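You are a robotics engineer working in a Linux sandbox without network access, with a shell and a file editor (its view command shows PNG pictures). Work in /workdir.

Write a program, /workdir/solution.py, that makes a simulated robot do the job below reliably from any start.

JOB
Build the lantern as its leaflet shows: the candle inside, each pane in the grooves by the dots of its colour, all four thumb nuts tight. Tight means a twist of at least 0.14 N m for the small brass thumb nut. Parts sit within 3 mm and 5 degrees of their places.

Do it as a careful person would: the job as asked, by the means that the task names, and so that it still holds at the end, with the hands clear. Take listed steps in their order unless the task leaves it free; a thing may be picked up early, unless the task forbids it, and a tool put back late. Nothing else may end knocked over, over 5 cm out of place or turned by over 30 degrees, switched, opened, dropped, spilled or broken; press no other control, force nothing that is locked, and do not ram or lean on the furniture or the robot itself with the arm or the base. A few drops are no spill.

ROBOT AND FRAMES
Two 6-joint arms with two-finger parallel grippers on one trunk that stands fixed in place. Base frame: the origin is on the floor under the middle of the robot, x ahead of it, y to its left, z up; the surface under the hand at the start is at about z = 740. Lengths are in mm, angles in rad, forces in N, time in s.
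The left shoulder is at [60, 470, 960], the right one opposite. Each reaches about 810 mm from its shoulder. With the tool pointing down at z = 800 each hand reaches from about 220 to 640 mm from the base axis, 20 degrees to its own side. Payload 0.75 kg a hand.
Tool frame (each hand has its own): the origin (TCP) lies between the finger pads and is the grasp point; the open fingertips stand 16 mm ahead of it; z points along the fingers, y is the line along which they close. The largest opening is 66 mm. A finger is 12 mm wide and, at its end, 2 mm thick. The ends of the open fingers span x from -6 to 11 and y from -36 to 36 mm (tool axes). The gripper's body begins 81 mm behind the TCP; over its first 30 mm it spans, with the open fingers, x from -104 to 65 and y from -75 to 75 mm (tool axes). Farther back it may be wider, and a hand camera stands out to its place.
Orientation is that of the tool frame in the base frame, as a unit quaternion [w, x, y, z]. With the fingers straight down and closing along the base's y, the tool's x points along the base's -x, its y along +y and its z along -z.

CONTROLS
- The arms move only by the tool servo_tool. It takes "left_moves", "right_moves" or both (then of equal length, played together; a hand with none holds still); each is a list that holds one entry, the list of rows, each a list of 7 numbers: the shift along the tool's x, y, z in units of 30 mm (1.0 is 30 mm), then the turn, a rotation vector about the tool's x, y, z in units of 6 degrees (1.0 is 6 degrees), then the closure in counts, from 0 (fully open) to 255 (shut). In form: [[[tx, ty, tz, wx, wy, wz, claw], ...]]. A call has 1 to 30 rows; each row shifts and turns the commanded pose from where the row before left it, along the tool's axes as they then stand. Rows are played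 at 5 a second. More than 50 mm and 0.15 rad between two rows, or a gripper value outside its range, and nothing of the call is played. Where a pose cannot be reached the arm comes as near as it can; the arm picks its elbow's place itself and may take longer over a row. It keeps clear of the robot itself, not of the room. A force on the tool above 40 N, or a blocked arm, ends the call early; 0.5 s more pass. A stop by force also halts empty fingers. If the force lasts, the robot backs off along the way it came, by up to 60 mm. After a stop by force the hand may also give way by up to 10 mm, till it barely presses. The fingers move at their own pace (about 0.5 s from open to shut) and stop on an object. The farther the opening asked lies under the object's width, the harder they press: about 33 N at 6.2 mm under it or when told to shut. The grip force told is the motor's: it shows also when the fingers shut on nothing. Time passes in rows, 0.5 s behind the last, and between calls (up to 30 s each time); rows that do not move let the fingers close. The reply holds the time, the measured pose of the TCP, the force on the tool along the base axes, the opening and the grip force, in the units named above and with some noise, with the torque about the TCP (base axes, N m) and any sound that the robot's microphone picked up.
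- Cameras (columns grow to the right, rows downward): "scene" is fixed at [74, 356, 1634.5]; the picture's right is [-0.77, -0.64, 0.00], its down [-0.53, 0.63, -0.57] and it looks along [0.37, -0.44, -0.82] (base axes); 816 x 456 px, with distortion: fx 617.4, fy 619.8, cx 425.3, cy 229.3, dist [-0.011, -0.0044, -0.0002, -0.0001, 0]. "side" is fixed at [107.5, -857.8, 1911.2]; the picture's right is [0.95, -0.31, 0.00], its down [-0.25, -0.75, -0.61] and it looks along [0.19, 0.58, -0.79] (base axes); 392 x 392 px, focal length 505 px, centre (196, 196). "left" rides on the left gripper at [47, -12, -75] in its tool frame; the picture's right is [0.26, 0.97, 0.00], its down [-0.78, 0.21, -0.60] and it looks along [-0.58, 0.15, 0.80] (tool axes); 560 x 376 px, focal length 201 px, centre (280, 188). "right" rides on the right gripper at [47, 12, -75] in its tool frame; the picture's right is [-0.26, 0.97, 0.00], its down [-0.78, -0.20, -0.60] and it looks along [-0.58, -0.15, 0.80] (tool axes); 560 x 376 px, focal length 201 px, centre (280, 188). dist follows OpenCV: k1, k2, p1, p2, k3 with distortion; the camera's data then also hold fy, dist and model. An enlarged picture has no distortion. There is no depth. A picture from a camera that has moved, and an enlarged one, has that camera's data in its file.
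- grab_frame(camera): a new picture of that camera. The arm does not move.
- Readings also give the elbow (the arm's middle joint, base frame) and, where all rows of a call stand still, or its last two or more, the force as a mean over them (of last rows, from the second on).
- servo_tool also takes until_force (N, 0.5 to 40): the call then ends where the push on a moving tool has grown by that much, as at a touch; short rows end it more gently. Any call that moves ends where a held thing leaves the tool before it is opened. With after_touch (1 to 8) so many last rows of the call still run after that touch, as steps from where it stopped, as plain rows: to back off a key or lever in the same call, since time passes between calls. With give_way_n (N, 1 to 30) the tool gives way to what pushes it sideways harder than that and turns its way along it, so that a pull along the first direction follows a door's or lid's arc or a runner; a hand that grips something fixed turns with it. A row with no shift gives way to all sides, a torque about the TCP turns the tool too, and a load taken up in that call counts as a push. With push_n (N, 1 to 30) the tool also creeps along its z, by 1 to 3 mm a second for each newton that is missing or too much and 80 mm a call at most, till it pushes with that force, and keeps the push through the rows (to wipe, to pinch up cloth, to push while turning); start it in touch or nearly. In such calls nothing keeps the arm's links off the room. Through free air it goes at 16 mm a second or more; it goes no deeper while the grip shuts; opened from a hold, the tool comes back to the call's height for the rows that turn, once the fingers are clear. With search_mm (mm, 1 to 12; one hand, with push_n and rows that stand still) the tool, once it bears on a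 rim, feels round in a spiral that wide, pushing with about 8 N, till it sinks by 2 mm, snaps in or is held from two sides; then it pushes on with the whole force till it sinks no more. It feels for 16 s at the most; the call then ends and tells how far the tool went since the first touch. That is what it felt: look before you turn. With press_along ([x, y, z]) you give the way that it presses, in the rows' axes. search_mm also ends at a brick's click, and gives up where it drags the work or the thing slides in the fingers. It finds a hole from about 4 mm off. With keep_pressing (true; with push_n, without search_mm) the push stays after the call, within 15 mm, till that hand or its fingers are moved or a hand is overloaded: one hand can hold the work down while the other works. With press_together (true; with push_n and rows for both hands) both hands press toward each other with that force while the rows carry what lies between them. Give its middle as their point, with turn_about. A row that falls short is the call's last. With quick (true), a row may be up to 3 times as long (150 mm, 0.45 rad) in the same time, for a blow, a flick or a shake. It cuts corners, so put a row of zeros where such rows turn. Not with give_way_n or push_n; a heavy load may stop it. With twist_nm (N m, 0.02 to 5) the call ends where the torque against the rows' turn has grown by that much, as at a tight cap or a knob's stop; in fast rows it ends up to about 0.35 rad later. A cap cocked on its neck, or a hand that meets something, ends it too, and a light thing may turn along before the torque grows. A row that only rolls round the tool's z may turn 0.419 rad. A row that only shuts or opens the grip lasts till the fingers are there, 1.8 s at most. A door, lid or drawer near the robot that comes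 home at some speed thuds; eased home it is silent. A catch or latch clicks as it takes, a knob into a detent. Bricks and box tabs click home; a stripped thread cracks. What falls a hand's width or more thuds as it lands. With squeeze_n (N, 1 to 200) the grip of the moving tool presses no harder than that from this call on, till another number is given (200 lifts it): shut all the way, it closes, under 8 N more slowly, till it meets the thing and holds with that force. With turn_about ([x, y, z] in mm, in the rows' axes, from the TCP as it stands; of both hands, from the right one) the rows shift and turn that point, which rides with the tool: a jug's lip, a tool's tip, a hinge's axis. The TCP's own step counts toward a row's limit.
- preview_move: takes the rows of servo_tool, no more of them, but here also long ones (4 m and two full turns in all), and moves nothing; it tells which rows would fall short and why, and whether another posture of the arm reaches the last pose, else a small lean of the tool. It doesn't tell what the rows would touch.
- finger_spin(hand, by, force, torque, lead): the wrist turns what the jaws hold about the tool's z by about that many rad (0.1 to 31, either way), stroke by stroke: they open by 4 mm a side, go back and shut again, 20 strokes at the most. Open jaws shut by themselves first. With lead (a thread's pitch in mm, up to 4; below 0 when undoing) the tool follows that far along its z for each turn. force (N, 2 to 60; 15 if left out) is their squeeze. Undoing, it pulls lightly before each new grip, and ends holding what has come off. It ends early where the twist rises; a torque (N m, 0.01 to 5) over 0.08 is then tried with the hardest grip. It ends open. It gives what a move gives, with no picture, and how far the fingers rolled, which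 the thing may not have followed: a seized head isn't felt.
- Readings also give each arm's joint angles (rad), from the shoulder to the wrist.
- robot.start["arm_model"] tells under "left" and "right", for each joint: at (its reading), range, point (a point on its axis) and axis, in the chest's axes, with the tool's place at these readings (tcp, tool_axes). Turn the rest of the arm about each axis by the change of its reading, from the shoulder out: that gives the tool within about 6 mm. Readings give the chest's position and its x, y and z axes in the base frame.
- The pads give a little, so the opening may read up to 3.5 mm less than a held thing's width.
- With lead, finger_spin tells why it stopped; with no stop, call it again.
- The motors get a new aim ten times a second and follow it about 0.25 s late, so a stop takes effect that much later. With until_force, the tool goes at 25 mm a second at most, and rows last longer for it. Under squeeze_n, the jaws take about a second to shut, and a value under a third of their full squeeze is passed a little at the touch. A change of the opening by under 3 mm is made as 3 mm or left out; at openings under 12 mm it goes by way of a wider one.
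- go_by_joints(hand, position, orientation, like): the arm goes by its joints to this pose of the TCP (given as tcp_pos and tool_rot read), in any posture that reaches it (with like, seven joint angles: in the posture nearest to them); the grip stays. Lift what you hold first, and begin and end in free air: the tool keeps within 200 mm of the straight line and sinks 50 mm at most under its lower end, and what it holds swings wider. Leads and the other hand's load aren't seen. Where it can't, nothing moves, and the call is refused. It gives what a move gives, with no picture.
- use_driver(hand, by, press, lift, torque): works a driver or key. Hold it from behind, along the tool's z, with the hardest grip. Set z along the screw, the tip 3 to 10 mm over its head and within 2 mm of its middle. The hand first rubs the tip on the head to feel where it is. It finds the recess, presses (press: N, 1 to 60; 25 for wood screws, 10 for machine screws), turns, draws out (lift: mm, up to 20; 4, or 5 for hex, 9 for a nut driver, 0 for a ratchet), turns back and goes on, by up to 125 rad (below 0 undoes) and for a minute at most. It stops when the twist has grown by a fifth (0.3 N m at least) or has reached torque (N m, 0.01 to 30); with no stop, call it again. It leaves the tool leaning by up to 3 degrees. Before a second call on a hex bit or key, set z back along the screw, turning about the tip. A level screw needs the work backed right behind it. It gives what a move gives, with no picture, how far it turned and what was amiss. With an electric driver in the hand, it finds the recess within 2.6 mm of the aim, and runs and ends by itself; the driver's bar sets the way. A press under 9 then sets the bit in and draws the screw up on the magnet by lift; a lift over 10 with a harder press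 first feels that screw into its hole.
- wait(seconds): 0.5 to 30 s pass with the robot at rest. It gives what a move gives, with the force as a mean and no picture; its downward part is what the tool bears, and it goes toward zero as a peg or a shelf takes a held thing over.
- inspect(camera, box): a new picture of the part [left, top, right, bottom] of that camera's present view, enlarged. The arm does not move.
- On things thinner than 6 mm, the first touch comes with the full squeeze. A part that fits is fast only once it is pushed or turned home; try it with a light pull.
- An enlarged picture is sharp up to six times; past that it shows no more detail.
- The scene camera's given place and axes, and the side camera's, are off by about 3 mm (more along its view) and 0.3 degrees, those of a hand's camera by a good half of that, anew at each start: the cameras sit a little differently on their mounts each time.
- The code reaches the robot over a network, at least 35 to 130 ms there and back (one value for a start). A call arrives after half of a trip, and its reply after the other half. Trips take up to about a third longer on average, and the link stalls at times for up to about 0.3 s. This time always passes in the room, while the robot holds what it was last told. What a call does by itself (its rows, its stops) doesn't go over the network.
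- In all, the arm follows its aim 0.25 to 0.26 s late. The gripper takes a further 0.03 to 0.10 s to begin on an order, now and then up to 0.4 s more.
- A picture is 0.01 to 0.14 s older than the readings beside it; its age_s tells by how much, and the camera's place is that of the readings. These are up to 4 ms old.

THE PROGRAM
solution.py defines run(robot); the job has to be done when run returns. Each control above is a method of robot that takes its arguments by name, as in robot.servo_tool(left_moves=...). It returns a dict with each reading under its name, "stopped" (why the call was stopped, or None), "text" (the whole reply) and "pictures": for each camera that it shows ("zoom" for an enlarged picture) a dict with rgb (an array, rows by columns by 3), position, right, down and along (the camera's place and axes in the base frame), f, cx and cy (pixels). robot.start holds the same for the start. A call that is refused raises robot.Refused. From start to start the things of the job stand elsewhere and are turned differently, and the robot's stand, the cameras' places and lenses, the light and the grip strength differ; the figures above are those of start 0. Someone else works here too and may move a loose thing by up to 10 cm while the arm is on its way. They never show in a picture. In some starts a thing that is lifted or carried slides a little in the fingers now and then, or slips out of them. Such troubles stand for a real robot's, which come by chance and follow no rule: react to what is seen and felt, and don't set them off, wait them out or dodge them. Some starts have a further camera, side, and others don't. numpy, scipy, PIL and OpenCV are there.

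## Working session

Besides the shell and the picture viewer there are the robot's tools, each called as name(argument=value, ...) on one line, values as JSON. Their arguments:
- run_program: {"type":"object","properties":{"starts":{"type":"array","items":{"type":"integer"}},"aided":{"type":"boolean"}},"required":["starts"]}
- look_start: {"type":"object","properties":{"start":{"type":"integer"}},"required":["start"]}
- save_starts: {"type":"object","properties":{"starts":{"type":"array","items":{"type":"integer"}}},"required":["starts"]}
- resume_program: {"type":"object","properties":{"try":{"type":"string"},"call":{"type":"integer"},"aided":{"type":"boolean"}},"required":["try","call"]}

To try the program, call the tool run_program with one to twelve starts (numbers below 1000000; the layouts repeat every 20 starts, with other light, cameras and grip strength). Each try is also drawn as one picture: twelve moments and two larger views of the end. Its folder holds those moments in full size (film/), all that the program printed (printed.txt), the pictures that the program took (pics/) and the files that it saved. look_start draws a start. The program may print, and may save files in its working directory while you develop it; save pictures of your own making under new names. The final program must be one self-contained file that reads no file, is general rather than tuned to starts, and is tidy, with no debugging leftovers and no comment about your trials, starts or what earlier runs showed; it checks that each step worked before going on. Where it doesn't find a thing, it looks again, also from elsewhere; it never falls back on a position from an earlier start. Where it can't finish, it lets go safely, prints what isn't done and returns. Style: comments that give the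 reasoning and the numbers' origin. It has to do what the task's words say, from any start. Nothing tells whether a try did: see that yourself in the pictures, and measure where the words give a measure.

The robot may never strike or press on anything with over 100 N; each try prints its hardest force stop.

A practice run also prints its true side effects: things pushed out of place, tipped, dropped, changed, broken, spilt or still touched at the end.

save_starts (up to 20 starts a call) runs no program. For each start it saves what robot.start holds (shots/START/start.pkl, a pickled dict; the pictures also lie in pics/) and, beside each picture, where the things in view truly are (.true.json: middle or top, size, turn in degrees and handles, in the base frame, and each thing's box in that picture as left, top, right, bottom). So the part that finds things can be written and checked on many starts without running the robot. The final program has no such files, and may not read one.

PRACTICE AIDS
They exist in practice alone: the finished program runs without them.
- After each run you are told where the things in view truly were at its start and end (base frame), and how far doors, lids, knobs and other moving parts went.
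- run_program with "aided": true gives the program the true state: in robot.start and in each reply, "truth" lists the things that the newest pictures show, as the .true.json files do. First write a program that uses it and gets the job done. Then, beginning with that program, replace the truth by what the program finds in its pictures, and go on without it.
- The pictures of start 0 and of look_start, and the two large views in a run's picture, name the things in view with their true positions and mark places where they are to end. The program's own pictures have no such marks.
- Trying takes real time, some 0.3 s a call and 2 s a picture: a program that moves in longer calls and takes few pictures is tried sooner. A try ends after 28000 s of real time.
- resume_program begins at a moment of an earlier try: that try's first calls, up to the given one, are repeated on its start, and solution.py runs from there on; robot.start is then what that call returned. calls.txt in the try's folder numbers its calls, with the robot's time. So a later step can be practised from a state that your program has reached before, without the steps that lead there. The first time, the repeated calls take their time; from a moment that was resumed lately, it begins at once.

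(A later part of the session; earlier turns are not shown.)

```bash
cd /workdir && sed -n '1,60p' runs/041_start48/note.txt | cut -c1-420; grep -n "survey" runs/041_start48/note.txt | cut -c1-700
```

```text
[42|18] calibrate 0.75 [ 1.2  0.3  0.  -4.3 -1.8  0.4] [-1.2  0.1 -0.   4.6 -1.9  0.8]
[42|18] == checkpoint 1cal clock 96.1
[112|62] survey [('bas', 489, 22), ('can', 364, -10), ('nut', 399, -112), ('nut', 401, -174), ('nut', 473, -114), ('pos', 543, -227), ('nut', 563, -155), ('pos', 548, -279), ('lea', 604, -38), ('pos', 557, -383), ('pos', 552, -331), ('roo', 420, -297), ('blu', 478, 180), ('gre', 492, 228), ('yel', 521, 324), ('red', 505, 276)]
[112|62] == checkpoint 2survey clock 164.9
[112|62] plan_tow [(array([47., 47.,  0.]), array([ 492.9,  -18.7, -108. ])), (array([ 47., -47.,   0.]), array([ 405.9, -137.9,  -88.2]))]
[112|62] plan_ferry nut [ 401. -174.] right 11 [380.  52.]
[116|63] look_again nut [ 401. -174.] moved 0.6 [0.68]
[116|63] trim [-0.1  0.2  0.   0.3 -0.2 -0.1] -> [-0.1  0.2  0.   0.3 -0.2 -0.1] 0 True
[118|63] trim [-0.6  1.  -2.6  0.1 -0.   0.2] -> [-0.4 -0.6 -0.3 -0.2 -0.  -0.5] 1 True
[120|63] look_at_load nut at [ 1.2  0.  14.3] foot [ 2.3 -0.  19.6] lean [-11.6   0. ] w 18.7 [0.68]
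[121|63] !! servo_tool ['heard: thud, thud', 'stopped in row 8 (right hand): the held thing left the tool; the commanded pose is now the measured one']
[121|63] TROUBLE 3tow Trouble("the right arm's move ended early: stopped in row 8 (right hand): the held thing left the tool; the commanded pose is now the measured one") advance draw_base_near clear_way ferry put_down travel follow send
[191|93] survey [('bas', 489, 22), ('can', 364, -10), ('nut', 399, -112), ('nut', 473, -114), ('pos', 543, -227), ('nut', 563, -155), ('pos', 548, -279), ('lea', 604, -38), ('pos', 557, -383), ('pos', 552, -331), ('roo', 420, -297), ('blu', 478, 180), ('gre', 492, 228), ('yel', 521, 324), ('red', 505, 276), ('nut', 332, 562)]
[191|93] == checkpoint 5survey clock 280.9
[191|93] plan_tow [(array([47., 47.,  0.]), array([ 492.9,  -18.7, -108. ])), (array([ 47., -47.,   0.]), array([ 405.9, -137.9,  -88.2]))]
[191|93] plan_ferry nut [ 473. -114.] right 11 [380.  52.]
[195|94] look_again nut [ 472.9 -114.1] moved 0.3 [0.71]
[195|94] trim [-0.3  1.2  0.   0.4 -0.4  0.2] -> [-0.3  1.2  0.   0.4 -0.4  0.2] 0 True
[201|94] trim [-0.5  2.4 -1.   0.2 -0.2  0.2] -> [ 0.7  0.  -0.3 -0.2 -0.2 -1.4] 5 True
[203|94] look_at_load nut at [-0.2 -0.  15.1] foot [ 0.9  0.  20.5] lean [-11.4  -0. ] w 18.7 [0.71]
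[204|94] look_at_load nut at [-0.2 -0.  15.1] foot [ 0.9  0.  20.5] lean [-11.4  -0. ] w 18.7 [0.71]
[205|94] height_over 2.3 off [ 0.4  0.7  2.3 -0.1  0.1  0.5] F [2.9, 5.0, 2.4]
[206|94] height_over -0.1 off [ 0.5  0.6 -0.1 -0.  -0.   0.1] F [-1.8, -1.7, 3.4]
[207|94] height_over -0.2 off [ 1.3  0.1 -0.2 -0.2 -0.2  0.1] F [-3.2, -6.6, 7.6]
[211|95] look_again nut [378.8  53.7] moved 2.1 [0.64]
[211|95] plan_ferry nut [ 399. -112.] right 34 [380. 116.]
[214|96] look_again nut [ 400.3 -113. ] moved 2.2 [0.75]
[214|96] trim [ 0.3  0.7 -0.  -0.1  0.   0.1] -> [ 0.3  0.7 -0.  -0.1  0.   0.1] 0 True
[216|96] trim [-2.5  0.8 -1.6  0.   0.4  0.1] -> [-1.2  0.1 -0.4  0.   0.3  0.1] 1 True
[218|96] look_at_load nut at [ 1.6 -0.  17. ] foot [ 4.7  0.  21.6] lean [-34.  -0.] w 18.7 [0.75]
[220|96] look_at_load nut at [ 1.6 -0.  17. ] foot [ 4.7  0.  21.6] lean [-34.  -0.] w 18.7 [0.75]
[221|96] height_over 0.3 off [-1.2  1.3  0.3  0.   0.1  0.3] F [-7.3, -11.2, 4.5]
[222|96] height_over -0.0 off [ 1.   0.4 -0.  -0.1 -0.2 -0.1] F [-7.6, -14.6, 7.6]
[223|96] height_over -0.2 off [ 3.1  0.5 -0.2 -0.  -0.7 -0.2] F [-5.7, -9.6, 9.3]
[227|97] look_again nut [380.3 119.7] moved 3.7 [0.77]
[227|97] plan_ferry candle [364. -10.] right 0 [364.   4.]
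[230|98] look_again candle [363.5 -10.3] moved 0.7 [1.0]
[231|98] trim [-2.  -2.  -0.  -0.3  0.3  0.4] -> [-0.4  1.   0.6  0.4 -0.2  0.2] 1 True
[233|98] trim [ 0.7  2.  -0.7  0.4 -0.2 -0.1] -> [-0.7 -0.5 -0.3 -0.2  0.2 -0.4] 1 True
[236|99] look_at_load candle at [ 0.3  0.2 12.7] foot [ 0.3  0.2 25.7] lean [-0.1 -0. ] w 36.2 [0.97]
[238|100] look_at_load candle at [ 0.3  0.2 12.7] foot [ 0.3  0.2 25.7] lean [-0.1 -0. ] w 36.2 [1.0]
[239|100] height_over 1.9 off [ 1.   1.7  1.9 -0.   0.1  0. ] F [1.2, 2.5, 3.3]
[240|100] height_over -0.4 off [ 1.1 -1.8 -0.4 -0.5 -0.4  0.1] F [2.2, 5.1, 5.9]
[241|100] height_over -0.3 off [ 1.  -1.4 -0.3 -0.3 -0.4 -0.1] F [-9.7, -15.2, 4.0]
[242|100] height_over -0.2 off [ 1.3 -1.9 -0.2 -0.5 -0.5 -0.1] F [-7.2, -10.7, 9.4]
[246|101] look_again candle [364.8   6.4] moved 2.6 [1.0]
[246|101] plan_ferry None
[248|102] look_at_base [488.9  21.8 761.9  -0.1   0.  -94.4] [157]
[252|102] trim [ 2.1  1.2  2.2  0.3 -0.5  0.3] -> [ 1.3 -0.3  0.4 -0.  -0.3  0.2] 1 True
[260|104] search_base [ 495.7  -12.1  762.    -0.    -0.  -116.7] [154]
[260|104] plan_tow [(array([ 47., -47.,   0.]), array([ 400.5, -131.3,  -91.8]))]
[260|104] plan_ferry candle [365.   6.] left 0 [412.  84.]
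[264|105] look_again candle [365.2   6.2] moved 0.4 [1.0]
[264|105] trim [-0.8  0.1 -0.   0.4  0.1  0.5] -> [-0.8  0.1 -0.   0.4  0.1  0.5] 0 True
[274|105] trim [-1.1  0.6 -3.7  0.1 -0.2  0. ] -> [-0.7  0.2 -0.9  0.2  0.2 -0.1] 9 True
[277|106] look_at_load candle at [ 0.2  0.3 13.8] foot [ 0.3  0.3 26.8] lean [-0.4  0. ] w 36.2 [1.0]
[280|107] look_at_load candle at [ 0.2  0.2 13.7] foot [ 0.3  0.2 26.7] lean [-0.4  0. ] w 36.2 [1.0]
[281|107] height_over 1.1 off [-0.4  1.9  1.1  0.2  0.1  0. ] F [-7.0, 8.5, 2.3]
[282|107] height_over -0.1 off [-0.1  1.4 -0.1  0.1  0.2  0. ] F [-9.3, 10.2, 6.6]
[283|107] height_over -0.4 off [ 0.2  0.7 -0.4 -0.   0.2  0. ] F [-9.4, 9.9, 10.2]
3:[112|62] survey [('bas', 489, 22), ('can', 364, -10), ('nut', 399, -112), ('nut', 401, -174), ('nut', 473, -114), ('pos', 543, -227), ('nut', 563, -155), ('pos', 548, -279), ('lea', 604, -38), ('pos', 557, -383), ('pos', 552, -331), ('roo', 420, -297), ('blu', 478, 180), ('gre', 492, 228), ('yel', 521, 324), ('red', 505, 276)]
4:[112|62] == checkpoint 2survey clock 164.9
13:[191|93] survey [('bas', 489, 22), ('can', 364, -10), ('nut', 399, -112), ('nut', 473, -114), ('pos', 543, -227), ('nut', 563, -155), ('pos', 548, -279), ('lea', 604, -38), ('pos', 557, -383), ('pos', 552, -331), ('roo', 420, -297), ('blu', 478, 180), ('gre', 492, 228), ('yel', 521, 324), ('red', 505, 276), ('nut', 332, 562)]
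14:[191|93] == checkpoint 5survey clock 280.9
531:[1043|260] survey [('bas', 401, -133), ('can', 401, -133), ('nut', 451, -89), ('pos', 350, -176), ('nut', 443, 22), ('pos', 444, -183), ('lea', 604, -38), ('pos', 451, -89), ('pos', 357, -82), ('roo', 400, -132), ('blu', 447, -136), ('gre', 404, -86), ('yel', 397, -179), ('red', 354, -129), ('nut', 332, 562), ('nut', 391, -350)]
532:[1043|260] == checkpoint 20survey clock 1671.5
```

```bash
cd /workdir && cat src/p5_bench.py
```

```text
# ----------------------------------------------------------------------------
# The bench: where things are, and how the hands get round them
# ----------------------------------------------------------------------------

UNDER_ROOF = block(66, 66, TABLE - ROOF_TOP, 0)     # no room for a hand, which has to rise from wherever it is


class Thing:
    """A part with its pose as last seen; while a hand has it, held is its pose in the tool's frame."""

    def __init__(self, kind, pose):
        self.kind, self.pose = kind, pose
        self.held = None
        self.fitted = False         # it is in the lantern
        self.done = False           # and needs no more work

    @property
    def place(self):
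        return self.pose[:3, 3]


def distances(points, obstacles):
    """From each point to the nearest obstacle."""
    return np.min([solid.distance(apply(inverse(pose), points)) for solid, pose in obstacles], axis=0)


def clearance(parts, obstacles):
    """The narrowest gap between two lists of (solid, pose), counted up to 40 mm."""
    middles = np.array([apply(pose, solid.middle) for solid, pose in parts]).reshape(-1, 3)
    radii, gap = np.array([solid.radius for solid, _ in parts]), 40.0
    for obstacle in obstacles:
        for k in np.flatnonzero(distances(middles, [obstacle]) - radii < gap):
            gap = min(gap, gap_between(*parts[k], *obstacle))
    return gap


def gripper_at(tool, opening):
    return [(solid, tool) for solid in PALM] + fingers_at(tool, opening)


def solids_at(kind, pose):
    return [(solid, pose) for solid in kind.solids]


def lowest(parts):
    return min(apply(pose, solid.points)[:, 2].min() for solid, pose in parts)


class Bench:
    def __init__(self, robot):
        self.robot = robot
        self.left, self.right = self.arms = Arm(robot, "left"), Arm(robot, "right")
        self.things = []
        self.holders = []
        self.lost = []              # where parts were when they went missing

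    def other(self, arm):
        return self.left if arm is self.right else self.right

    def all_of(self, kind):
        return [thing for thing in self.things if thing.kind is kind]

    @property
    def base(self):
        return self.all_of(BASE)[0]

    @property
    def roof(self):
        return self.all_of(ROOF)[0]

    def obstacles(self, but=()):
        solids = list(self.holders)
        for thing in self.things:
            if thing not in but and thing.held is None:
                solids += solids_at(thing.kind, thing.pose)
                solids += [(UNDER_ROOF, thing.pose)] * (thing.kind is ROOF and thing.fitted)
        return solids

    def hand_at(self, arm, tool):
        """The gripper and its load."""
        load = solids_at(arm.thing.kind, tool @ arm.thing.held) if arm.thing else []
        return gripper_at(tool, arm.width) + load

    # --- getting about ---

    def rest_pose(self, arm, bend=1):
        """Out of the way in front of the shoulder; with the wrist bent up, the fingers point ahead."""
        if bend > 0:
            return frame((290, arm.sign * 420, 1020), tool_axes(-arm.sign * 0.3))
        return frame((470, arm.sign * 290, 1030), tool_axes(-arm.sign * 0.4, 1.36))

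    def park(self, arm):
        """Take a hand out of the way; the other one goes first if it stands between."""
        bend = np.sign(arm.q[4])
        if norm((arm.pose - self.rest_pose(arm, bend))[:3, 3]) < 30:
            return
        if self.route(arm, self.rest_pose(arm, bend), bend) is None:
            other = self.other(arm)
            self.travel(other, self.rest_pose(other, np.sign(other.q[4])), np.sign(other.q[4]))
        self.travel(arm, self.rest_pose(arm, bend), bend)

    def use(self, arm):
        """Make room for a hand."""
        self.park(self.other(arm))

    def route(self, arm, goal, bend):
        """Up, across and down, as low as is clear by 15 mm, else where it is clearest; None if there is no way.

        Nothing on the table overhangs, so only the other hand can be in the way of the upright legs.
        """
        other = self.other(arm)
        other_hand, ways = self.hand_at(other, other.pose), []
        obstacles = self.obstacles() + other_hand
        for top in np.arange(min(arm.pose[2, 3], goal[2, 3]), 1160, 20):
            up, down = (arm.column(pose, UP * max(top - pose[2, 3], 0), bend) for pose in (arm.pose, goal))
            if not (up and down):
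                continue
            gap = min(clearance(self.hand_at(arm, arm.pose_at(q)), other_hand) for q in up + down)
            for q in up[-1:] + arm.swing(up[-1], down[-1], 100):
                if gap > 7:
                    hand = self.hand_at(arm, arm.pose_at(q))
                    gap = min(gap, lowest(hand) - TABLE - 5, clearance(hand, obstacles))
            if gap > 7:
                ways.append((gap, up[1:] + arm.swing(up[-1], down[-1]) + down[-2::-1] + down[:1]))
            if gap > 15:
                break
        return max(ways, key=lambda way: way[0], default=(0, None))[1]

    def travel(self, arm, goal, bend=1):
        if np.sign(arm.q[4]) != bend:
            self.park(arm)
            arm.go_by_joints(arm.angles_for(self.rest_pose(arm, bend), bend))
        path = self.route(arm, goal, bend)
        if path is None and (detour := self.route(arm, self.rest_pose(arm, bend), bend)):
            arm.follow(detour)
            path = self.route(arm, goal, bend)
        if path is None:
            raise Trouble(f"the {arm.side} hand has no free way to {goal[:3, 3].round()}")
        arm.follow(path)

    def lookout(self, arm, target, height=1110, heading=0.0, back=40, alone=True):
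        """Take the camera to the given height, as nearly over the target as the arm gets; tells whether it could.

        The fingers leave a band from -7 to 31 degrees off the tool's axis free; the target goes in its middle.
        """
        if alone:
            self.use(arm)
        other, ahead = self.other(arm), about_z(heading)[:, 0]
        obstacles = self.obstacles() + self.hand_at(other, other.pose)
        eye = np.array([*(target - back * ahead)[:2], height])
        for _ in range(20):
            axes = tool_axes(heading, np.arctan2((target - eye) @ ahead, height - target[2]) - 0.21)
            pose = frame(eye - axes @ arm.mount[:3, 3], axes)
            if arm.angles_for(pose, 1, 590) is not None and clearance(self.hand_at(arm, pose), obstacles) > 25:
                self.travel(arm, pose)
                return True
            eye -= 20 * unit((eye - arm.shoulder) * FLAT)
        return False

    # --- finding things ---

    def measure(self, arm, kind, guess, half=14):
        """Enlarge the picture round a standing part: its pose, or None if it isn't there.

        The colour cues find it roughly, unless the camera looks from as low as the part itself,
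        or the part has been stood on the table without its holder.
        """
        view = arm.look(np.vstack([apply(guess, kind.shape) + half * shift for shift in circle(1, 0, 4)]), 1.05)
        rough, set_aside = guess, kind.holder and guess[2, 3] < TABLE + 3
        if view.camera[2, 3] > apply(guess, kind.shape)[:, 2].max() + 30 and not set_aside:
            yaws = yaw_of(guess) + np.arange(-2, 3) * 0.05 if kind.period > 2 else None
            score, rough = spot(kind, view, guess[:3, 3], half, yaws)[0]
            if score < kind.score:
                return None
        if kind.dots is not None:
            pose, count = fit_dots(view, rough, kind.dots)
            return upright(*pose[:2, 3], guess[2, 3], yaw_of(pose)) if count >= 15 else None
        others = [(solid, pose) for solid, pose in self.obstacles()
                  if solid not in kind.solids or norm(pose[:2, 3] - rough[:2, 3]) > 25]
        if kind.holder and not set_aside:
            others.append((kind.holder, rough))
        # A post's cues tell little of its turn, and its place only within about 10 mm.
        turns, spread = ((0, 0.52, -0.52), (6, 6, 0.3, 0, 0, 0.18)) if kind is POST else \
            ((0,), (3, 3, 0.3, 0, 0, 0.05 * bool(kind.period)))
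        pose, share = max((fit_outline(view, rough @ upright(0, 0, 0, yaw), kind, spread, others=others)
                           for yaw in turns), key=lambda fit: fit[1])
        return upright(*pose[:2, 3], guess[2, 3], yaw_of(pose)) if share > kind.share else None

    def lose(self, thing, place):
        self.things.remove(thing)
        self.lost.append(place * FLAT + UP * (TABLE + 20))

    def look_again(self, arm, thing):
        """Measure a standing part anew; tells how far it was from where it was thought to be."""
        before = thing.pose
        pose = self.measure(arm, thing.kind, before)
        if pose is None:
            self.lose(thing, thing.place)
            raise Trouble(f"the {thing.kind.name} isn't at {thing.place[:2].round()} any more")
        turned = wrapped(yaw_of(pose) - yaw_of(before), thing.kind.period or 1e-9)
        thing.pose = upright(*pose[:3, 3], yaw_of(before) + turned)
        return norm(thing.place - before[:3, 3])

    def confirm(self, arm, thing):
        """Look at a new find from closer by. Patterns on the floor shift with the viewpoint and drop out."""
        for heading in (0.0, -arm.sign * 0.7):
            self.lookout(arm, thing.place + UP * 30, 1035, heading, back=50)
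            pose = self.measure(arm, thing.kind, thing.pose)
            if pose is not None and norm(pose[:3, 3] - thing.place) < 9:
                thing.pose = pose
                self.holders += [(thing.kind.holder, pose)] * bool(thing.kind.holder)
                return
        self.things.remove(thing)

    def search(self, arm, target, kinds, half=150):
        """From where the hand is, add the parts of these kinds that are missing and stand round the target."""
        view = arm.look(target + corners((-half, -half * 1.3, 0), (half, half * 1.3, 0)), 0.8)
        known = len(self.things)
        for kind in kinds:
            if len(self.all_of(kind)) == kind.count:
                continue
            middle = np.r_[target[:2], kind.level]
            if kind is LEAFLET:
                score, pose = spot(kind, view, middle, half, np.arange(-0.5, 0.5, 0.03))[0]
                self.things += [Thing(kind, pose)] * (score > kind.score)
                continue
            for score, guess in spot(kind, view, middle, half, count=kind.count + 1):
                if (score > kind.score and len(self.all_of(kind)) < kind.count and self.is_new(kind, guess)
                        and view.sees(apply(guess, [kind.shape.mean(axis=0)]), self.obstacles())[0]):
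                    pose = self.measure(arm, kind, guess)
                    if pose is not None and self.is_new(kind, pose):
                        self.things.append(Thing(kind, pose))
        for thing in sorted(self.things[known:], key=lambda thing: thing.place[1]):
            if thing.kind is not LEAFLET:
                self.confirm(arm, thing)

    def is_new(self, kind, pose):
        return all(norm((thing.place - pose[:3, 3])[:2]) > max(kind.width, 15) for thing in self.all_of(kind))

    def missing(self):
        return [kind for kind in KINDS if len(self.all_of(kind)) < kind.count]

    def survey(self, middle):
        """Look over the table till every part is known: first round where one went missing,
        then in rows to either side of the middle, and all that a second time from other sides."""
        for heading, shift, back in ((0, 0, 60), (0.5, 110, 140)):
            looks = [(arm, place, back) for place in self.lost
                     for arm in sorted(self.arms, key=lambda arm: norm(place - arm.shoulder))]
            for arm, sideways in ((self.right, (-140, -360)), (self.left, (80, 300))):
                # The hand stays this side of the middle, as the leaflet stands behind it.
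                looks += [(arm, middle * FLAT + (x, y + arm.sign * shift, TABLE + 30), max(back, x + 20))
                          for k, y in enumerate(sideways) for x in (-110, 20, 150)[::1 - 2 * k]]
            for arm, target, distance in looks:
                if self.missing() and self.lookout(arm, target, heading=-arm.sign * heading, back=distance):
                    self.search(arm, target, KINDS)
        if self.missing() == [LEAFLET]:     # it is only an obstacle: take all behind the parts for it
            edge = max(apply(pose, solid.points)[:, 0].max() for solid, pose in self.obstacles())
            self.things.append(Thing(LEAFLET, upright(edge + 10, middle[1], TABLE)))
        if self.missing():
            raise Trouble("not found: " + ", ".join(kind.name for kind in self.missing()))
        self.lost = []
```

View /workdir/runs/041_start48/film.png

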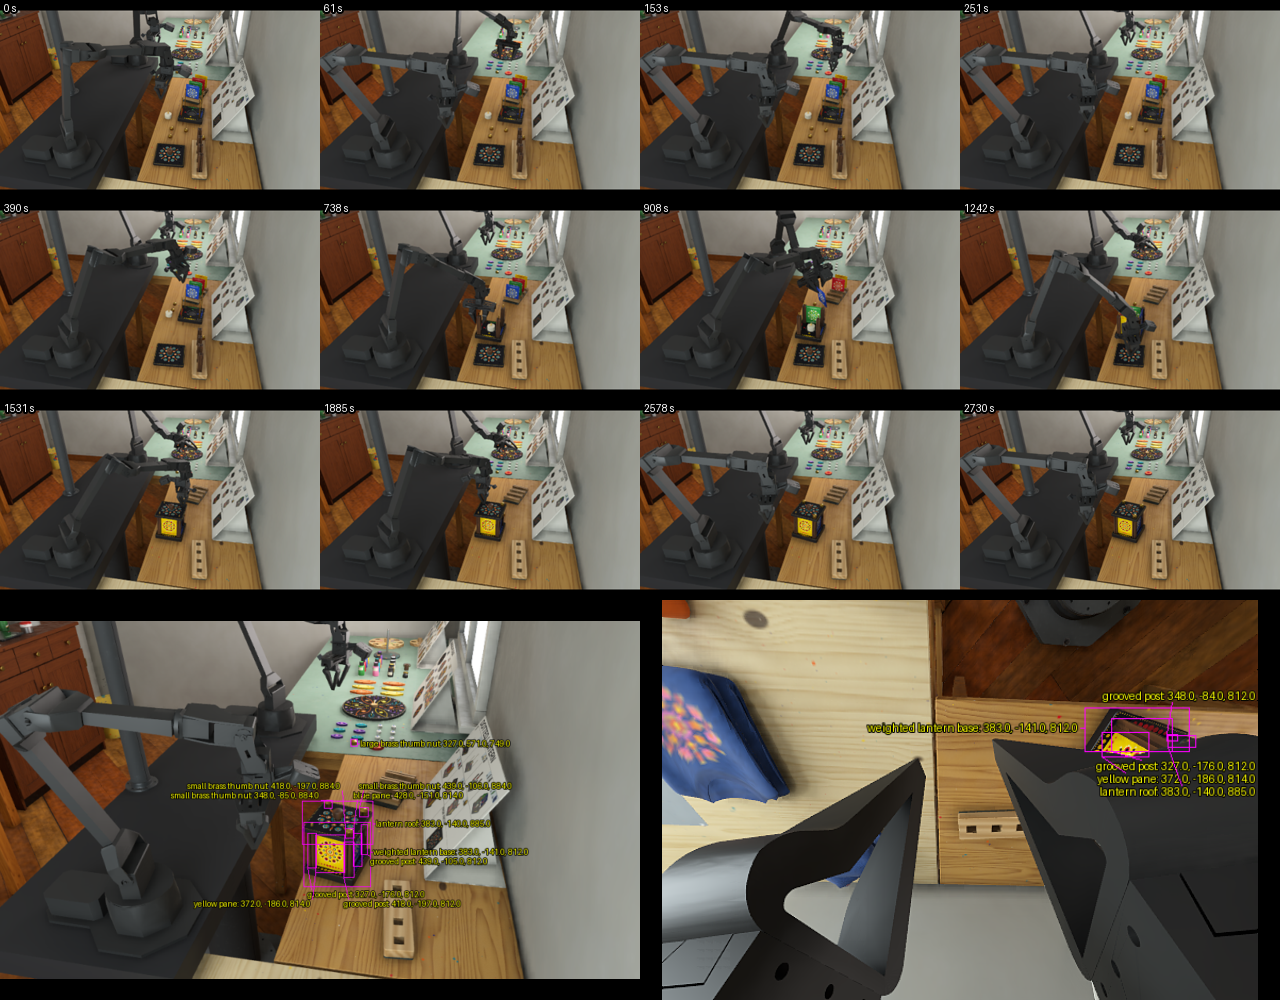

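```bash
cd /workdir && cat src/dev.py | sed -n 1,107p; cat ld.py | head -40; for s in 48 52 57; do grep -n -B6 -A4 "left the tool" runs/041_start$s/note.txt | cut -c1-300 | grep -v "^--" | head -40; echo; done
```

```text
# ---- dev only ----
import pickle, time, traceback
np.set_printoptions(precision=2, suppress=True, linewidth=220)
LOG=[]; TAG=['']; NOTE=open('note.txt','w'); ROB=[None]; CALLS=[0]
def note(*a): print(f'[{CALLS[0]}|{len(LOG)-1}]',*a,file=NOTE,flush=True)
_look=Arm.look
def look_logged(self,*a,**k):
    v=_look(self,*a,**k); d=dict(v.__dict__); d['rgb']=cv2.imencode('.png',d['rgb'])[1]
    LOG.append(dict(tag=TAG[0],view=d,mount=self.mount,clock=self.reply['clock'],call=CALLS[0])); return v
Arm.look=look_logged
_spot,_fo,_fd=spot,fit_outline,fit_dots
def spot(kind,view,middle,half,*a,**k):
    r=_spot(kind,view,middle,half,*a,**k)
    if r[0][0]>.1: LOG[-1].setdefault('spots',[]).append((kind.name,half,r))
    return r
def fit_outline(view,pose,kind,spread,pivot=None,others=()):
    r=_fo(view,pose,kind,spread,pivot,others); LOG[-1].setdefault('fits',[]).append((kind.name,pose,spread,pivot,r)); return r
def fit_dots(view,pose,dots,*a,**k):
    r=_fd(view,pose,dots,*a,**k); LOG[-1].setdefault('dots',[]).append((len(dots),pose,r)); return r
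class Counting:
    def __init__(s,r): s.r=r; s.start=r.start; s.Refused=r.Refused; s.truth={}
    def __getattr__(s,n):
        f=getattr(s.r,n)
        def g(**k):
            CALLS[0]+=1; r=f(**k)
            if r.get('truth'): s.truth=r['truth']
            odd=[l for l in r['text'].split('\n') if not l.startswith(('left_','right_','chest','clock','right joints allow','left joints allow','stops so far'))]
            if odd and n not in('inspect','grab_frame'): note('!!',n,odd)
            return r
        return g
def dump(b,**k):
    pickle.dump(dict(log=LOG,errors={a.side:a.errors for a in b.arms},things=[(t.kind.name,t.pose) for t in b.things],**k),open('log.pkl','wb'))
def rel(P): return np.r_[P[:3,3],np.degrees(turn_vector(P))].round(1)
KN={k.name:k for k in KINDS+[BASE]}
def checkpoint(b,name):
    st=dict(call=CALLS[0],things=[(t.kind.name,t.pose,t.held,t.fitted,t.done) for t in b.things],job=dict(lost=b.lost,first_stand=b.first_stand,within_reach=b.within_reach),holders=[([k.name for k in KINDS if k.holder is h][0],p) for h,p in b.holders],
        table=b.table and (b.table[0][0].points,b.table[0][1]),arms=[dict({k:v for k,v in a.__dict__.items() if k not in('robot','reply','thing')},thing=a.thing and b.things.index(a.thing)) for a in b.arms],
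        pics={s:dict(b.robot.start['pictures'][s],rgb=None) for s in('left','right')})
    pickle.dump(st,open(f'ck_{name}.pkl','wb')); note('== checkpoint',name,'clock',max(a.reply['clock'] for a in b.arms))
def restore(robot,st):
    b=Job.__new__(Job); r=b.robot=Counting(robot); CALLS[0]=st['call']; now=r.start
    r.start=dict(now,pictures={s:dict(p,rgb=np.zeros((376,560,3),np.uint8)) for s,p in st['pics'].items()})
    b.things=[]
    for n,p,h,f,d in st['things']: t=Thing(KN[n],p); t.held,t.fitted,t.done=h,f,d; b.things.append(t)
    b.holders=[(KN[n].holder,p) for n,p in st['holders']]; b.__dict__.update(st['job'])
    b.table=st['table'] and [(Solid(corners(st['table'][0].min(0),st['table'][0].max(0))),st['table'][1])]
    b.arms=[]
    for d in st['arms']:
        a=Arm.__new__(Arm); a.__dict__.update(d); a.robot=r; a.thing=None if d['thing'] is None else b.things[d['thing']]; a.reply={'clock':0}; a.aim_known=d.get('aim_known',True); a.far_lag=d.get('far_lag',USUAL_LAG.copy()); b.arms.append(a)
    b.left,b.right=b.arms
    return b
def traced(cls,name,show):
    f=getattr(cls,name)
    def g(self,*a,**k):
        r=f(self,*a,**k); note(name,show(self,r,*a,**k)); return r
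    setattr(cls,name,g)
def last_share():
    l=LOG[-1]; return [round(float(f[-1][1]),2) for f in l.get('fits',[])]+[int(d[-1][1]) for d in l.get('dots',[])][:4]
traced(Bench,'look_again',lambda s,r,arm,t:f'{t.kind.name} {t.place[:2].round(1)} moved {r:.1f} {last_share()}')
traced(Hands,'look_at_base',lambda s,r,arm:f'{rel(r)} {last_share()}')
def upr(h): return np.degrees(np.arctan2(h[:2,2],-h[2,2])).round(1)
traced(Hands,'look_at_load',lambda s,r,arm:f'{arm.thing.kind.name} at {apply(arm.thing.held,UP*arm.thing.kind.hold[0]).round(1)} foot {arm.thing.held[:3,3].round(1)} lean {upr(arm.thing.held)} w {arm.width} {last_share()}')
_trim=Arm.trim
def trim_logged(s,goal,tip=(0,0,0),**k):
    c=CALLS[0]; f=lambda:(s.miss(goal,tip)*[1,1,1,57,57,57]).round(1); m=f(); r=_trim(s,goal,tip,**k); note('trim',m,'->',f(),CALLS[0]-c,r); return r
Arm.trim=trim_logged
traced(Hands,'height_over',lambda s,r,arm,seated:f'{r:.1f} off {rel(inverse(seated)@arm.pose@arm.thing.held)} F {arm.reply[arm.side+"_ft_force"]}')
traced(Hands,'look_at_roof',lambda s,r,arm:f'{rel(r)} {last_share()}')
traced(Hands,'twist',lambda s,r,arm:f'{r:.3f} w {arm.width} grip {arm.reply["right_grip_force"]}')
traced(Hands,'grip_nut_anew',lambda s,r,arm,nut:f'{nut.place.round(1)} in hand {apply(inverse(arm.pose),nut.place).round(1)} w {arm.width} {last_share()}')
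traced(Planner,'plan_ferry',lambda s,r,t,*a,**k:r and f'{t.kind.name} {t.place[:2].round()} {r[0].side} {np.degrees(lean_of(r[1]@frame(axes=POINTING_DOWN))):.0f} {r[2][:2,3]}')
traced(Planner,'plan_tow',lambda s,r,*a:[(rod,rel(p[-1])[[0,1,5]]) for rod,p in r])
traced(Planner,'plan_hand_over',lambda s,r,p,g:g.side+f'{rel(r[0]@p.held)} {rel(r[1])} {rel(r[2])}')
traced(Hands,'look_at_face',lambda s,r,a:f'{a.side} {max(last_share(),default=0)} lean {upr(a.thing.held)} at {apply(inverse(a.thing.held),(0,0,0)).round(1)}')
traced(Hands,'look_at_offer',lambda s,r,a,p,g:f'{a.side} {last_share()} off {rel(inverse(s.other(a).pose@p.held)@p.pose)}')
traced(Hands,'shows_in_place',lambda s,r,arm,t,*a:f'{t.kind.name} {r} {last_share()}')
traced(Hands,'tighten',lambda s,r,*a:f'{r[0]:.3f} {r[1]:.3f}')
traced(Hands,'search_base',lambda s,r,arm:f'{rel(s.base.pose)} {last_share()}')
traced(Arm,'roll',lambda s,r,a,**k:f'{a:.2f} q {s.q[5]:.2f} T {s.wrist_torque():.3f} {bool(r)}')
traced(Job,'calibrate',lambda s,r:f'{r:.2f} {np.degrees(s.left.errors[:6]).round(1)} {np.degrees(s.right.errors[:6]).round(1)}')
traced(Bench,'survey',lambda s,r,*a:[(t.kind.name[:3],*t.place[:2].round().astype(int).tolist()) for t in s.things])
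STEP=[0]; STOP=[99]
class Halt(BaseException): pass
def guarded(name):
    f=getattr(Job,name)
    def g(b,*a):
        STEP[0]+=1; TAG[0]=f'{STEP[0]}'+(name if name!='advance' else 'cal' if not b.things else 'survey' if b.missing() else 'tow' if not b.within_reach else b.unfinished()[0].name.split()[0])
        try: f(b,*a)
        except Exception as e:
            note('TROUBLE',TAG[0],repr(e)[:200],' '.join(x.name for x in traceback.extract_tb(e.__traceback__) if x.name!='g')); raise
        if name=='advance':
            checkpoint(b,TAG[0]); STOP[0]-=1
            if STOP[0]<=0: raise Halt
    setattr(Job,name,g)
for n in('advance','recover','withdraw'): guarded(n)
_Job=Job; _run=run
def ty(b):
    n=[t['yaw'] for t in b.robot.truth if 'nut' in t['name'] and t['centre'][2]>800 and norm(np.array(t['centre'][:2])-b.right.pose[:2,3])<40]
    r=[t['yaw'] for t in b.robot.truth if 'roof' in t['name']]
    return round((n[0]-r[0]+180)%360-180,1) if n and r else None
traced(Hands,'grip_nut_anew',lambda s,r,arm,nut:f'YAW {ty(s)}')
_tighten=Hands.tighten
def tighten_logged(s,arm,nut):
    r=_tighten(s,arm,nut)
    if s.robot.truth: arm.look(); note('final YAW',ty(s))
    return r
Hands.tighten=tighten_logged
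import pickle,glob,sys
exec(''.join(open(f).read() for f in sorted(glob.glob('/workdir/src/p*.py'),key=lambda f:f.split('_')[0])))
np.set_printoptions(precision=2,suppress=True,linewidth=200)
def mkview(d):
    v=View.__new__(View); v.__dict__.update(d)
    if v.rgb.ndim<3: v.rgb=cv2.imdecode(v.rgb,1)
    return v
def load(run):
    D=pickle.load(open(f'/workdir/runs/{run}/log.pkl','rb'))
    for l in D['log']: l['v']=mkview(l['view'])
    return D
def tagged(D,tag): return [l['v'] for l in D['log'] if l['tag']==tag]
def mont(ims,cols,w,out='/workdir/v/a.png',labels=None):
    o=[]
    for i,im in enumerate(ims):
        if im.ndim==2: im=np.dstack([np.clip(im*255 if im.max()<=1.001 else im,0,255).astype(np.uint8)]*3)
        h=int(round(im.shape[0]*w/im.shape[1]))
        im=cv2.resize(np.ascontiguousarray(im[...,::-1]),(w,h),interpolation=cv2.INTER_AREA if w<im.shape[1] else cv2.INTER_CUBIC)
        cv2.putText(im,str(labels[i] if labels else i),(4,14),0,0.5,(0,255,255),1); o.append(im)
    H=max(i.shape[0] for i in o); o=[np.pad(i,((0,H-i.shape[0]),(0,0),(0,0))) for i in o]
    while len(o)%cols: o.append(np.zeros_like(o[0]))
    cv2.imwrite(out,np.vstack([np.hstack(o[k:k+cols]) for k in range(0,len(o),cols)]))
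def gam(im,g=0.6): return (255*(im/255.)**g).astype(np.uint8)
def tru(D,name):
    return [upright(*t['centre'],np.radians(t['yaw'])) for t in D['start']['truth'] if name in t['name'] and 'holder' not in t['name'].replace(name,'')]
def grid(flat,half,scale,step=10,col=(255,0,255)):
    im=np.ascontiguousarray(flat); ov=im.copy()
    for k in np.arange(-int(half/step)*step,half+.1,step):
        p=int(round((k+half)*scale)); cv2.line(ov,(p,0),(p,im.shape[0]),col,1); cv2.line(ov,(0,p),(im.shape[1],p),col,1)
    im=cv2.addWeighted(im,.65,ov,.35,0)
    for k in np.arange(-int(half/step)*step,half+.1,step):
        p=int(round((k+half)*scale)); cv2.putText(im,'%g'%k,(p-8,im.shape[0]-4),0,.38,(0,255,0),1); cv2.putText(im,'%g'%k,(0,p+4),0,.38,(0,255,0),1)
    return im
def draw(v,segs,col=(255,0,255),im=None,z=1):
    im=cv2.resize(v.rgb,None,fx=z,fy=z,interpolation=cv2.INTER_CUBIC) if im is None else im
    for s in segs:
        p=((v.project(s)+.5)*z-.5)*16
        cv2.polylines(im,[p.round().astype(np.int32)],False,col,1,cv2.LINE_AA,4)
    return im
def show_fit(v,P,shape,others=(),z=1,im=None,col=(255,0,255)):
5-[112|62] plan_tow [(array([47., 47.,  0.]), array([ 492.9,  -18.7, -108. ])), (array([ 47., -47.,   0.]), array([ 405.9, -137.9,  -88.2]))]
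6-[112|62] plan_ferry nut [ 401. -174.] right 11 [380.  52.]
7-[116|63] look_again nut [ 401. -174.] moved 0.6 [0.68]
8-[116|63] trim [-0.1  0.2  0.   0.3 -0.2 -0.1] -> [-0.1  0.2  0.   0.3 -0.2 -0.1] 0 True
9-[118|63] trim [-0.6  1.  -2.6  0.1 -0.   0.2] -> [-0.4 -0.6 -0.3 -0.2 -0.  -0.5] 1 True
10-[120|63] look_at_load nut at [ 1.2  0.  14.3] foot [ 2.3 -0.  19.6] lean [-11.6   0. ] w 18.7 [0.68]
11:[121|63] !! servo_tool ['heard: thud, thud', 'stopped in row 8 (right hand): the held thing left the tool; the commanded pose is now the measured one']
12:[121|63] TROUBLE 3tow Trouble("the right arm's move ended early: stopped in row 8 (right hand): the held thing left the tool; the commanded pose is now the measured one") advance draw_base_near clear_way ferry put_down travel follow send
13-[191|93] survey [('bas', 489, 22), ('can', 364, -10), ('nut', 399, -112), ('nut', 473, -114), ('pos', 543, -227), ('nut', 563, -155), ('pos', 548, -279), ('lea', 604, -38), ('pos', 557, -383), ('pos', 552, -331), ('roo', 420, -297), ('blu', 478, 180), ('gre', 492, 228), ('yel', 521, 324), ('red',
14-[191|93] == checkpoint 5survey clock 280.9
15-[191|93] plan_tow [(array([47., 47.,  0.]), array([ 492.9,  -18.7, -108. ])), (array([ 47., -47.,   0.]), array([ 405.9, -137.9,  -88.2]))]
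16-[191|93] plan_ferry nut [ 473. -114.] right 11 [380.  52.]
523-[1022|255] height_over -0.4 off [ 0.2 -1.  -0.4 -0.3 -0.1  0.1] F [4.6, 0.7, 6.2]
524-[1023|255] height_over -0.5 off [ 0.4 -1.4 -0.5 -0.4 -0.1  0. ] F [-4.5, -3.3, 12.9]
525-[1027|256] look_again nut [ 396.5 -364.4] moved 0.7 [0.79]
526-[1030|257] look_again nut [ 396.8 -364.2] moved 0.3 [0.68]
527-[1030|257] trim [ 0.2 -0.6 -0.  -0.1  0.1 -0. ] -> [ 0.2 -0.6 -0.  -0.1  0.1 -0. ] 0 True
528-[1032|257] trim [ 0.2 -0.2 -1.4  0.   0.1  0. ] -> [-0.3 -1.   0.3 -0.2  0.2  0.2] 1 True
529:[1034|257] !! servo_tool ['stopped in row 7 (right hand): the held thing left the tool; the commanded pose is now the measured one']
530:[1034|257] TROUBLE 18nut Trouble("the right arm's move ended early: stopped in row 7 (right hand): the held thing left the tool; the commanded pose is now the measured one") advance set_nut start_nut take_small take rise follow send
531-[1043|260] survey [('bas', 401, -133), ('can', 401, -133), ('nut', 451, -89), ('pos', 350, -176), ('nut', 443, 22), ('pos', 444, -183), ('lea', 604, -38), ('pos', 451, -89), ('pos', 357, -82), ('roo', 400, -132), ('blu', 447, -136), ('gre', 404, -86), ('yel', 397, -179), ('red', 354, -129), ('nu
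532-[1043|260] == checkpoint 20survey clock 1671.5
533-[1045|261] look_at_roof [ 400.1 -131.7  761.9    0.     0.1  -94.1] [24]
534-[1046|262] look_at_base [ 400.4 -132.3  762.2   -0.1   -0.1  -94.2] [65, 17, 0, 0]

511-[913|219] == checkpoint 14nut clock 1459.5
512-[915|220] look_at_roof [ 401.1 -141.   761.7   -0.     0.1   59.4] [27]
513-[916|221] look_at_base [ 402.1 -140.3  761.7    0.     0.1   59.4] [42, 43, 3, 4]
514-[919|222] look_again nut [299.9  52.8] moved 0.2 [0.62]
515-[919|222] trim [-0.9  0.4 -0.   0.2  0.1  0.1] -> [-0.9  0.4 -0.   0.2  0.1  0.1] 0 True
516-[927|222] trim [-0.4  1.6 -0.3  0.2 -0.3  0.2] -> [ 0.1 -0.2  0.3 -0.1  0.1 -0.2] 7 True
517:[929|222] !! servo_tool ['stopped in row 7 (right hand): the held thing left the tool; the commanded pose is now the measured one']
518:[929|222] TROUBLE 15nut Trouble("the right arm's move ended early: stopped in row 7 (right hand): the held thing left the tool; the commanded pose is now the measured one") advance set_nut start_nut take_small take rise follow send
519-[940|225] survey [('bas', 402, -140), ('roo', 402, -140), ('nut', 283, -215), ('nut', 467, -124), ('nut', 348, -299), ('pos', 419, -205), ('pos', 338, -157), ('pos', 386, -76), ('pos', 467, -124), ('lea', 557, -187), ('blu', 362, -116), ('can', 402, -140), ('yel', 426, -100), ('gre', 378, -181),
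520-[940|225] == checkpoint 17survey clock 1502.1
521-[943|226] look_at_roof [ 402.3 -140.4  761.6   -0.1    0.    59.4] [27]
522-[944|227] look_at_base [ 402.1 -140.3  762.    -0.1    0.1   59.4] [46, 5, 0, 0]

526-[962|230] height_over -2.1 off [-0.1 -3.1 -2.1 -0.5 -0.3 -0.3] F [-0.1, -2.5, 18.3]
527-[966|231] look_again nut [ 351.  -347.8] moved 3.0 [0.69]
528-[969|232] look_again nut [ 351.1 -347.8] moved 0.1 [0.67]
529-[969|232] trim [-0.3  0.2 -0.  -0.3  0.5  0. ] -> [-0.3  0.2 -0.  -0.3  0.5  0. ] 0 True
530-[972|232] trim [ 0.6  0.5 -1.2 -0.1  0.2 -0.1] -> [ 0.4  0.1 -0.4 -0.2  0.3 -0.2] 2 True
531-[975|233] look_at_load nut at [-1.6 -0.6 15. ] foot [-1.6 -0.6 20.5] lean [-0.4  0. ] w 18.7 [0.74]
532:[976|233] !! servo_tool ['stopped in row 5 (right hand): the held thing left the tool; the commanded pose is now the measured one']
533:[976|233] TROUBLE 20nut Trouble("the right arm's move ended early: stopped in row 5 (right hand): the held thing left the tool; the commanded pose is now the measured one") advance set_nut start_nut enter travel follow send
534-[985|236] survey [('bas', 383, -110), ('roo', 384, -109), ('nut', 437, -72), ('nut', 319, -233), ('pos', 329, -149), ('pos', 421, -165), ('lea', 594, -70), ('pos', 345, -56), ('pos', 437, -72), ('can', 383, -110), ('blu', 429, -119), ('gre', 391, -64), ('red', 337, -102), ('yel', 375, -157), ('n
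535-[985|236] == checkpoint 22survey clock 1586.9
536-[987|237] look_at_roof [ 383.2 -110.7  761.5    0.    -0.   -99.8] [27]
537-[988|238] look_at_base [ 383.  -110.6  761.9   -0.2   -0.1  -99.9] [65, 23, 14, 14]
```

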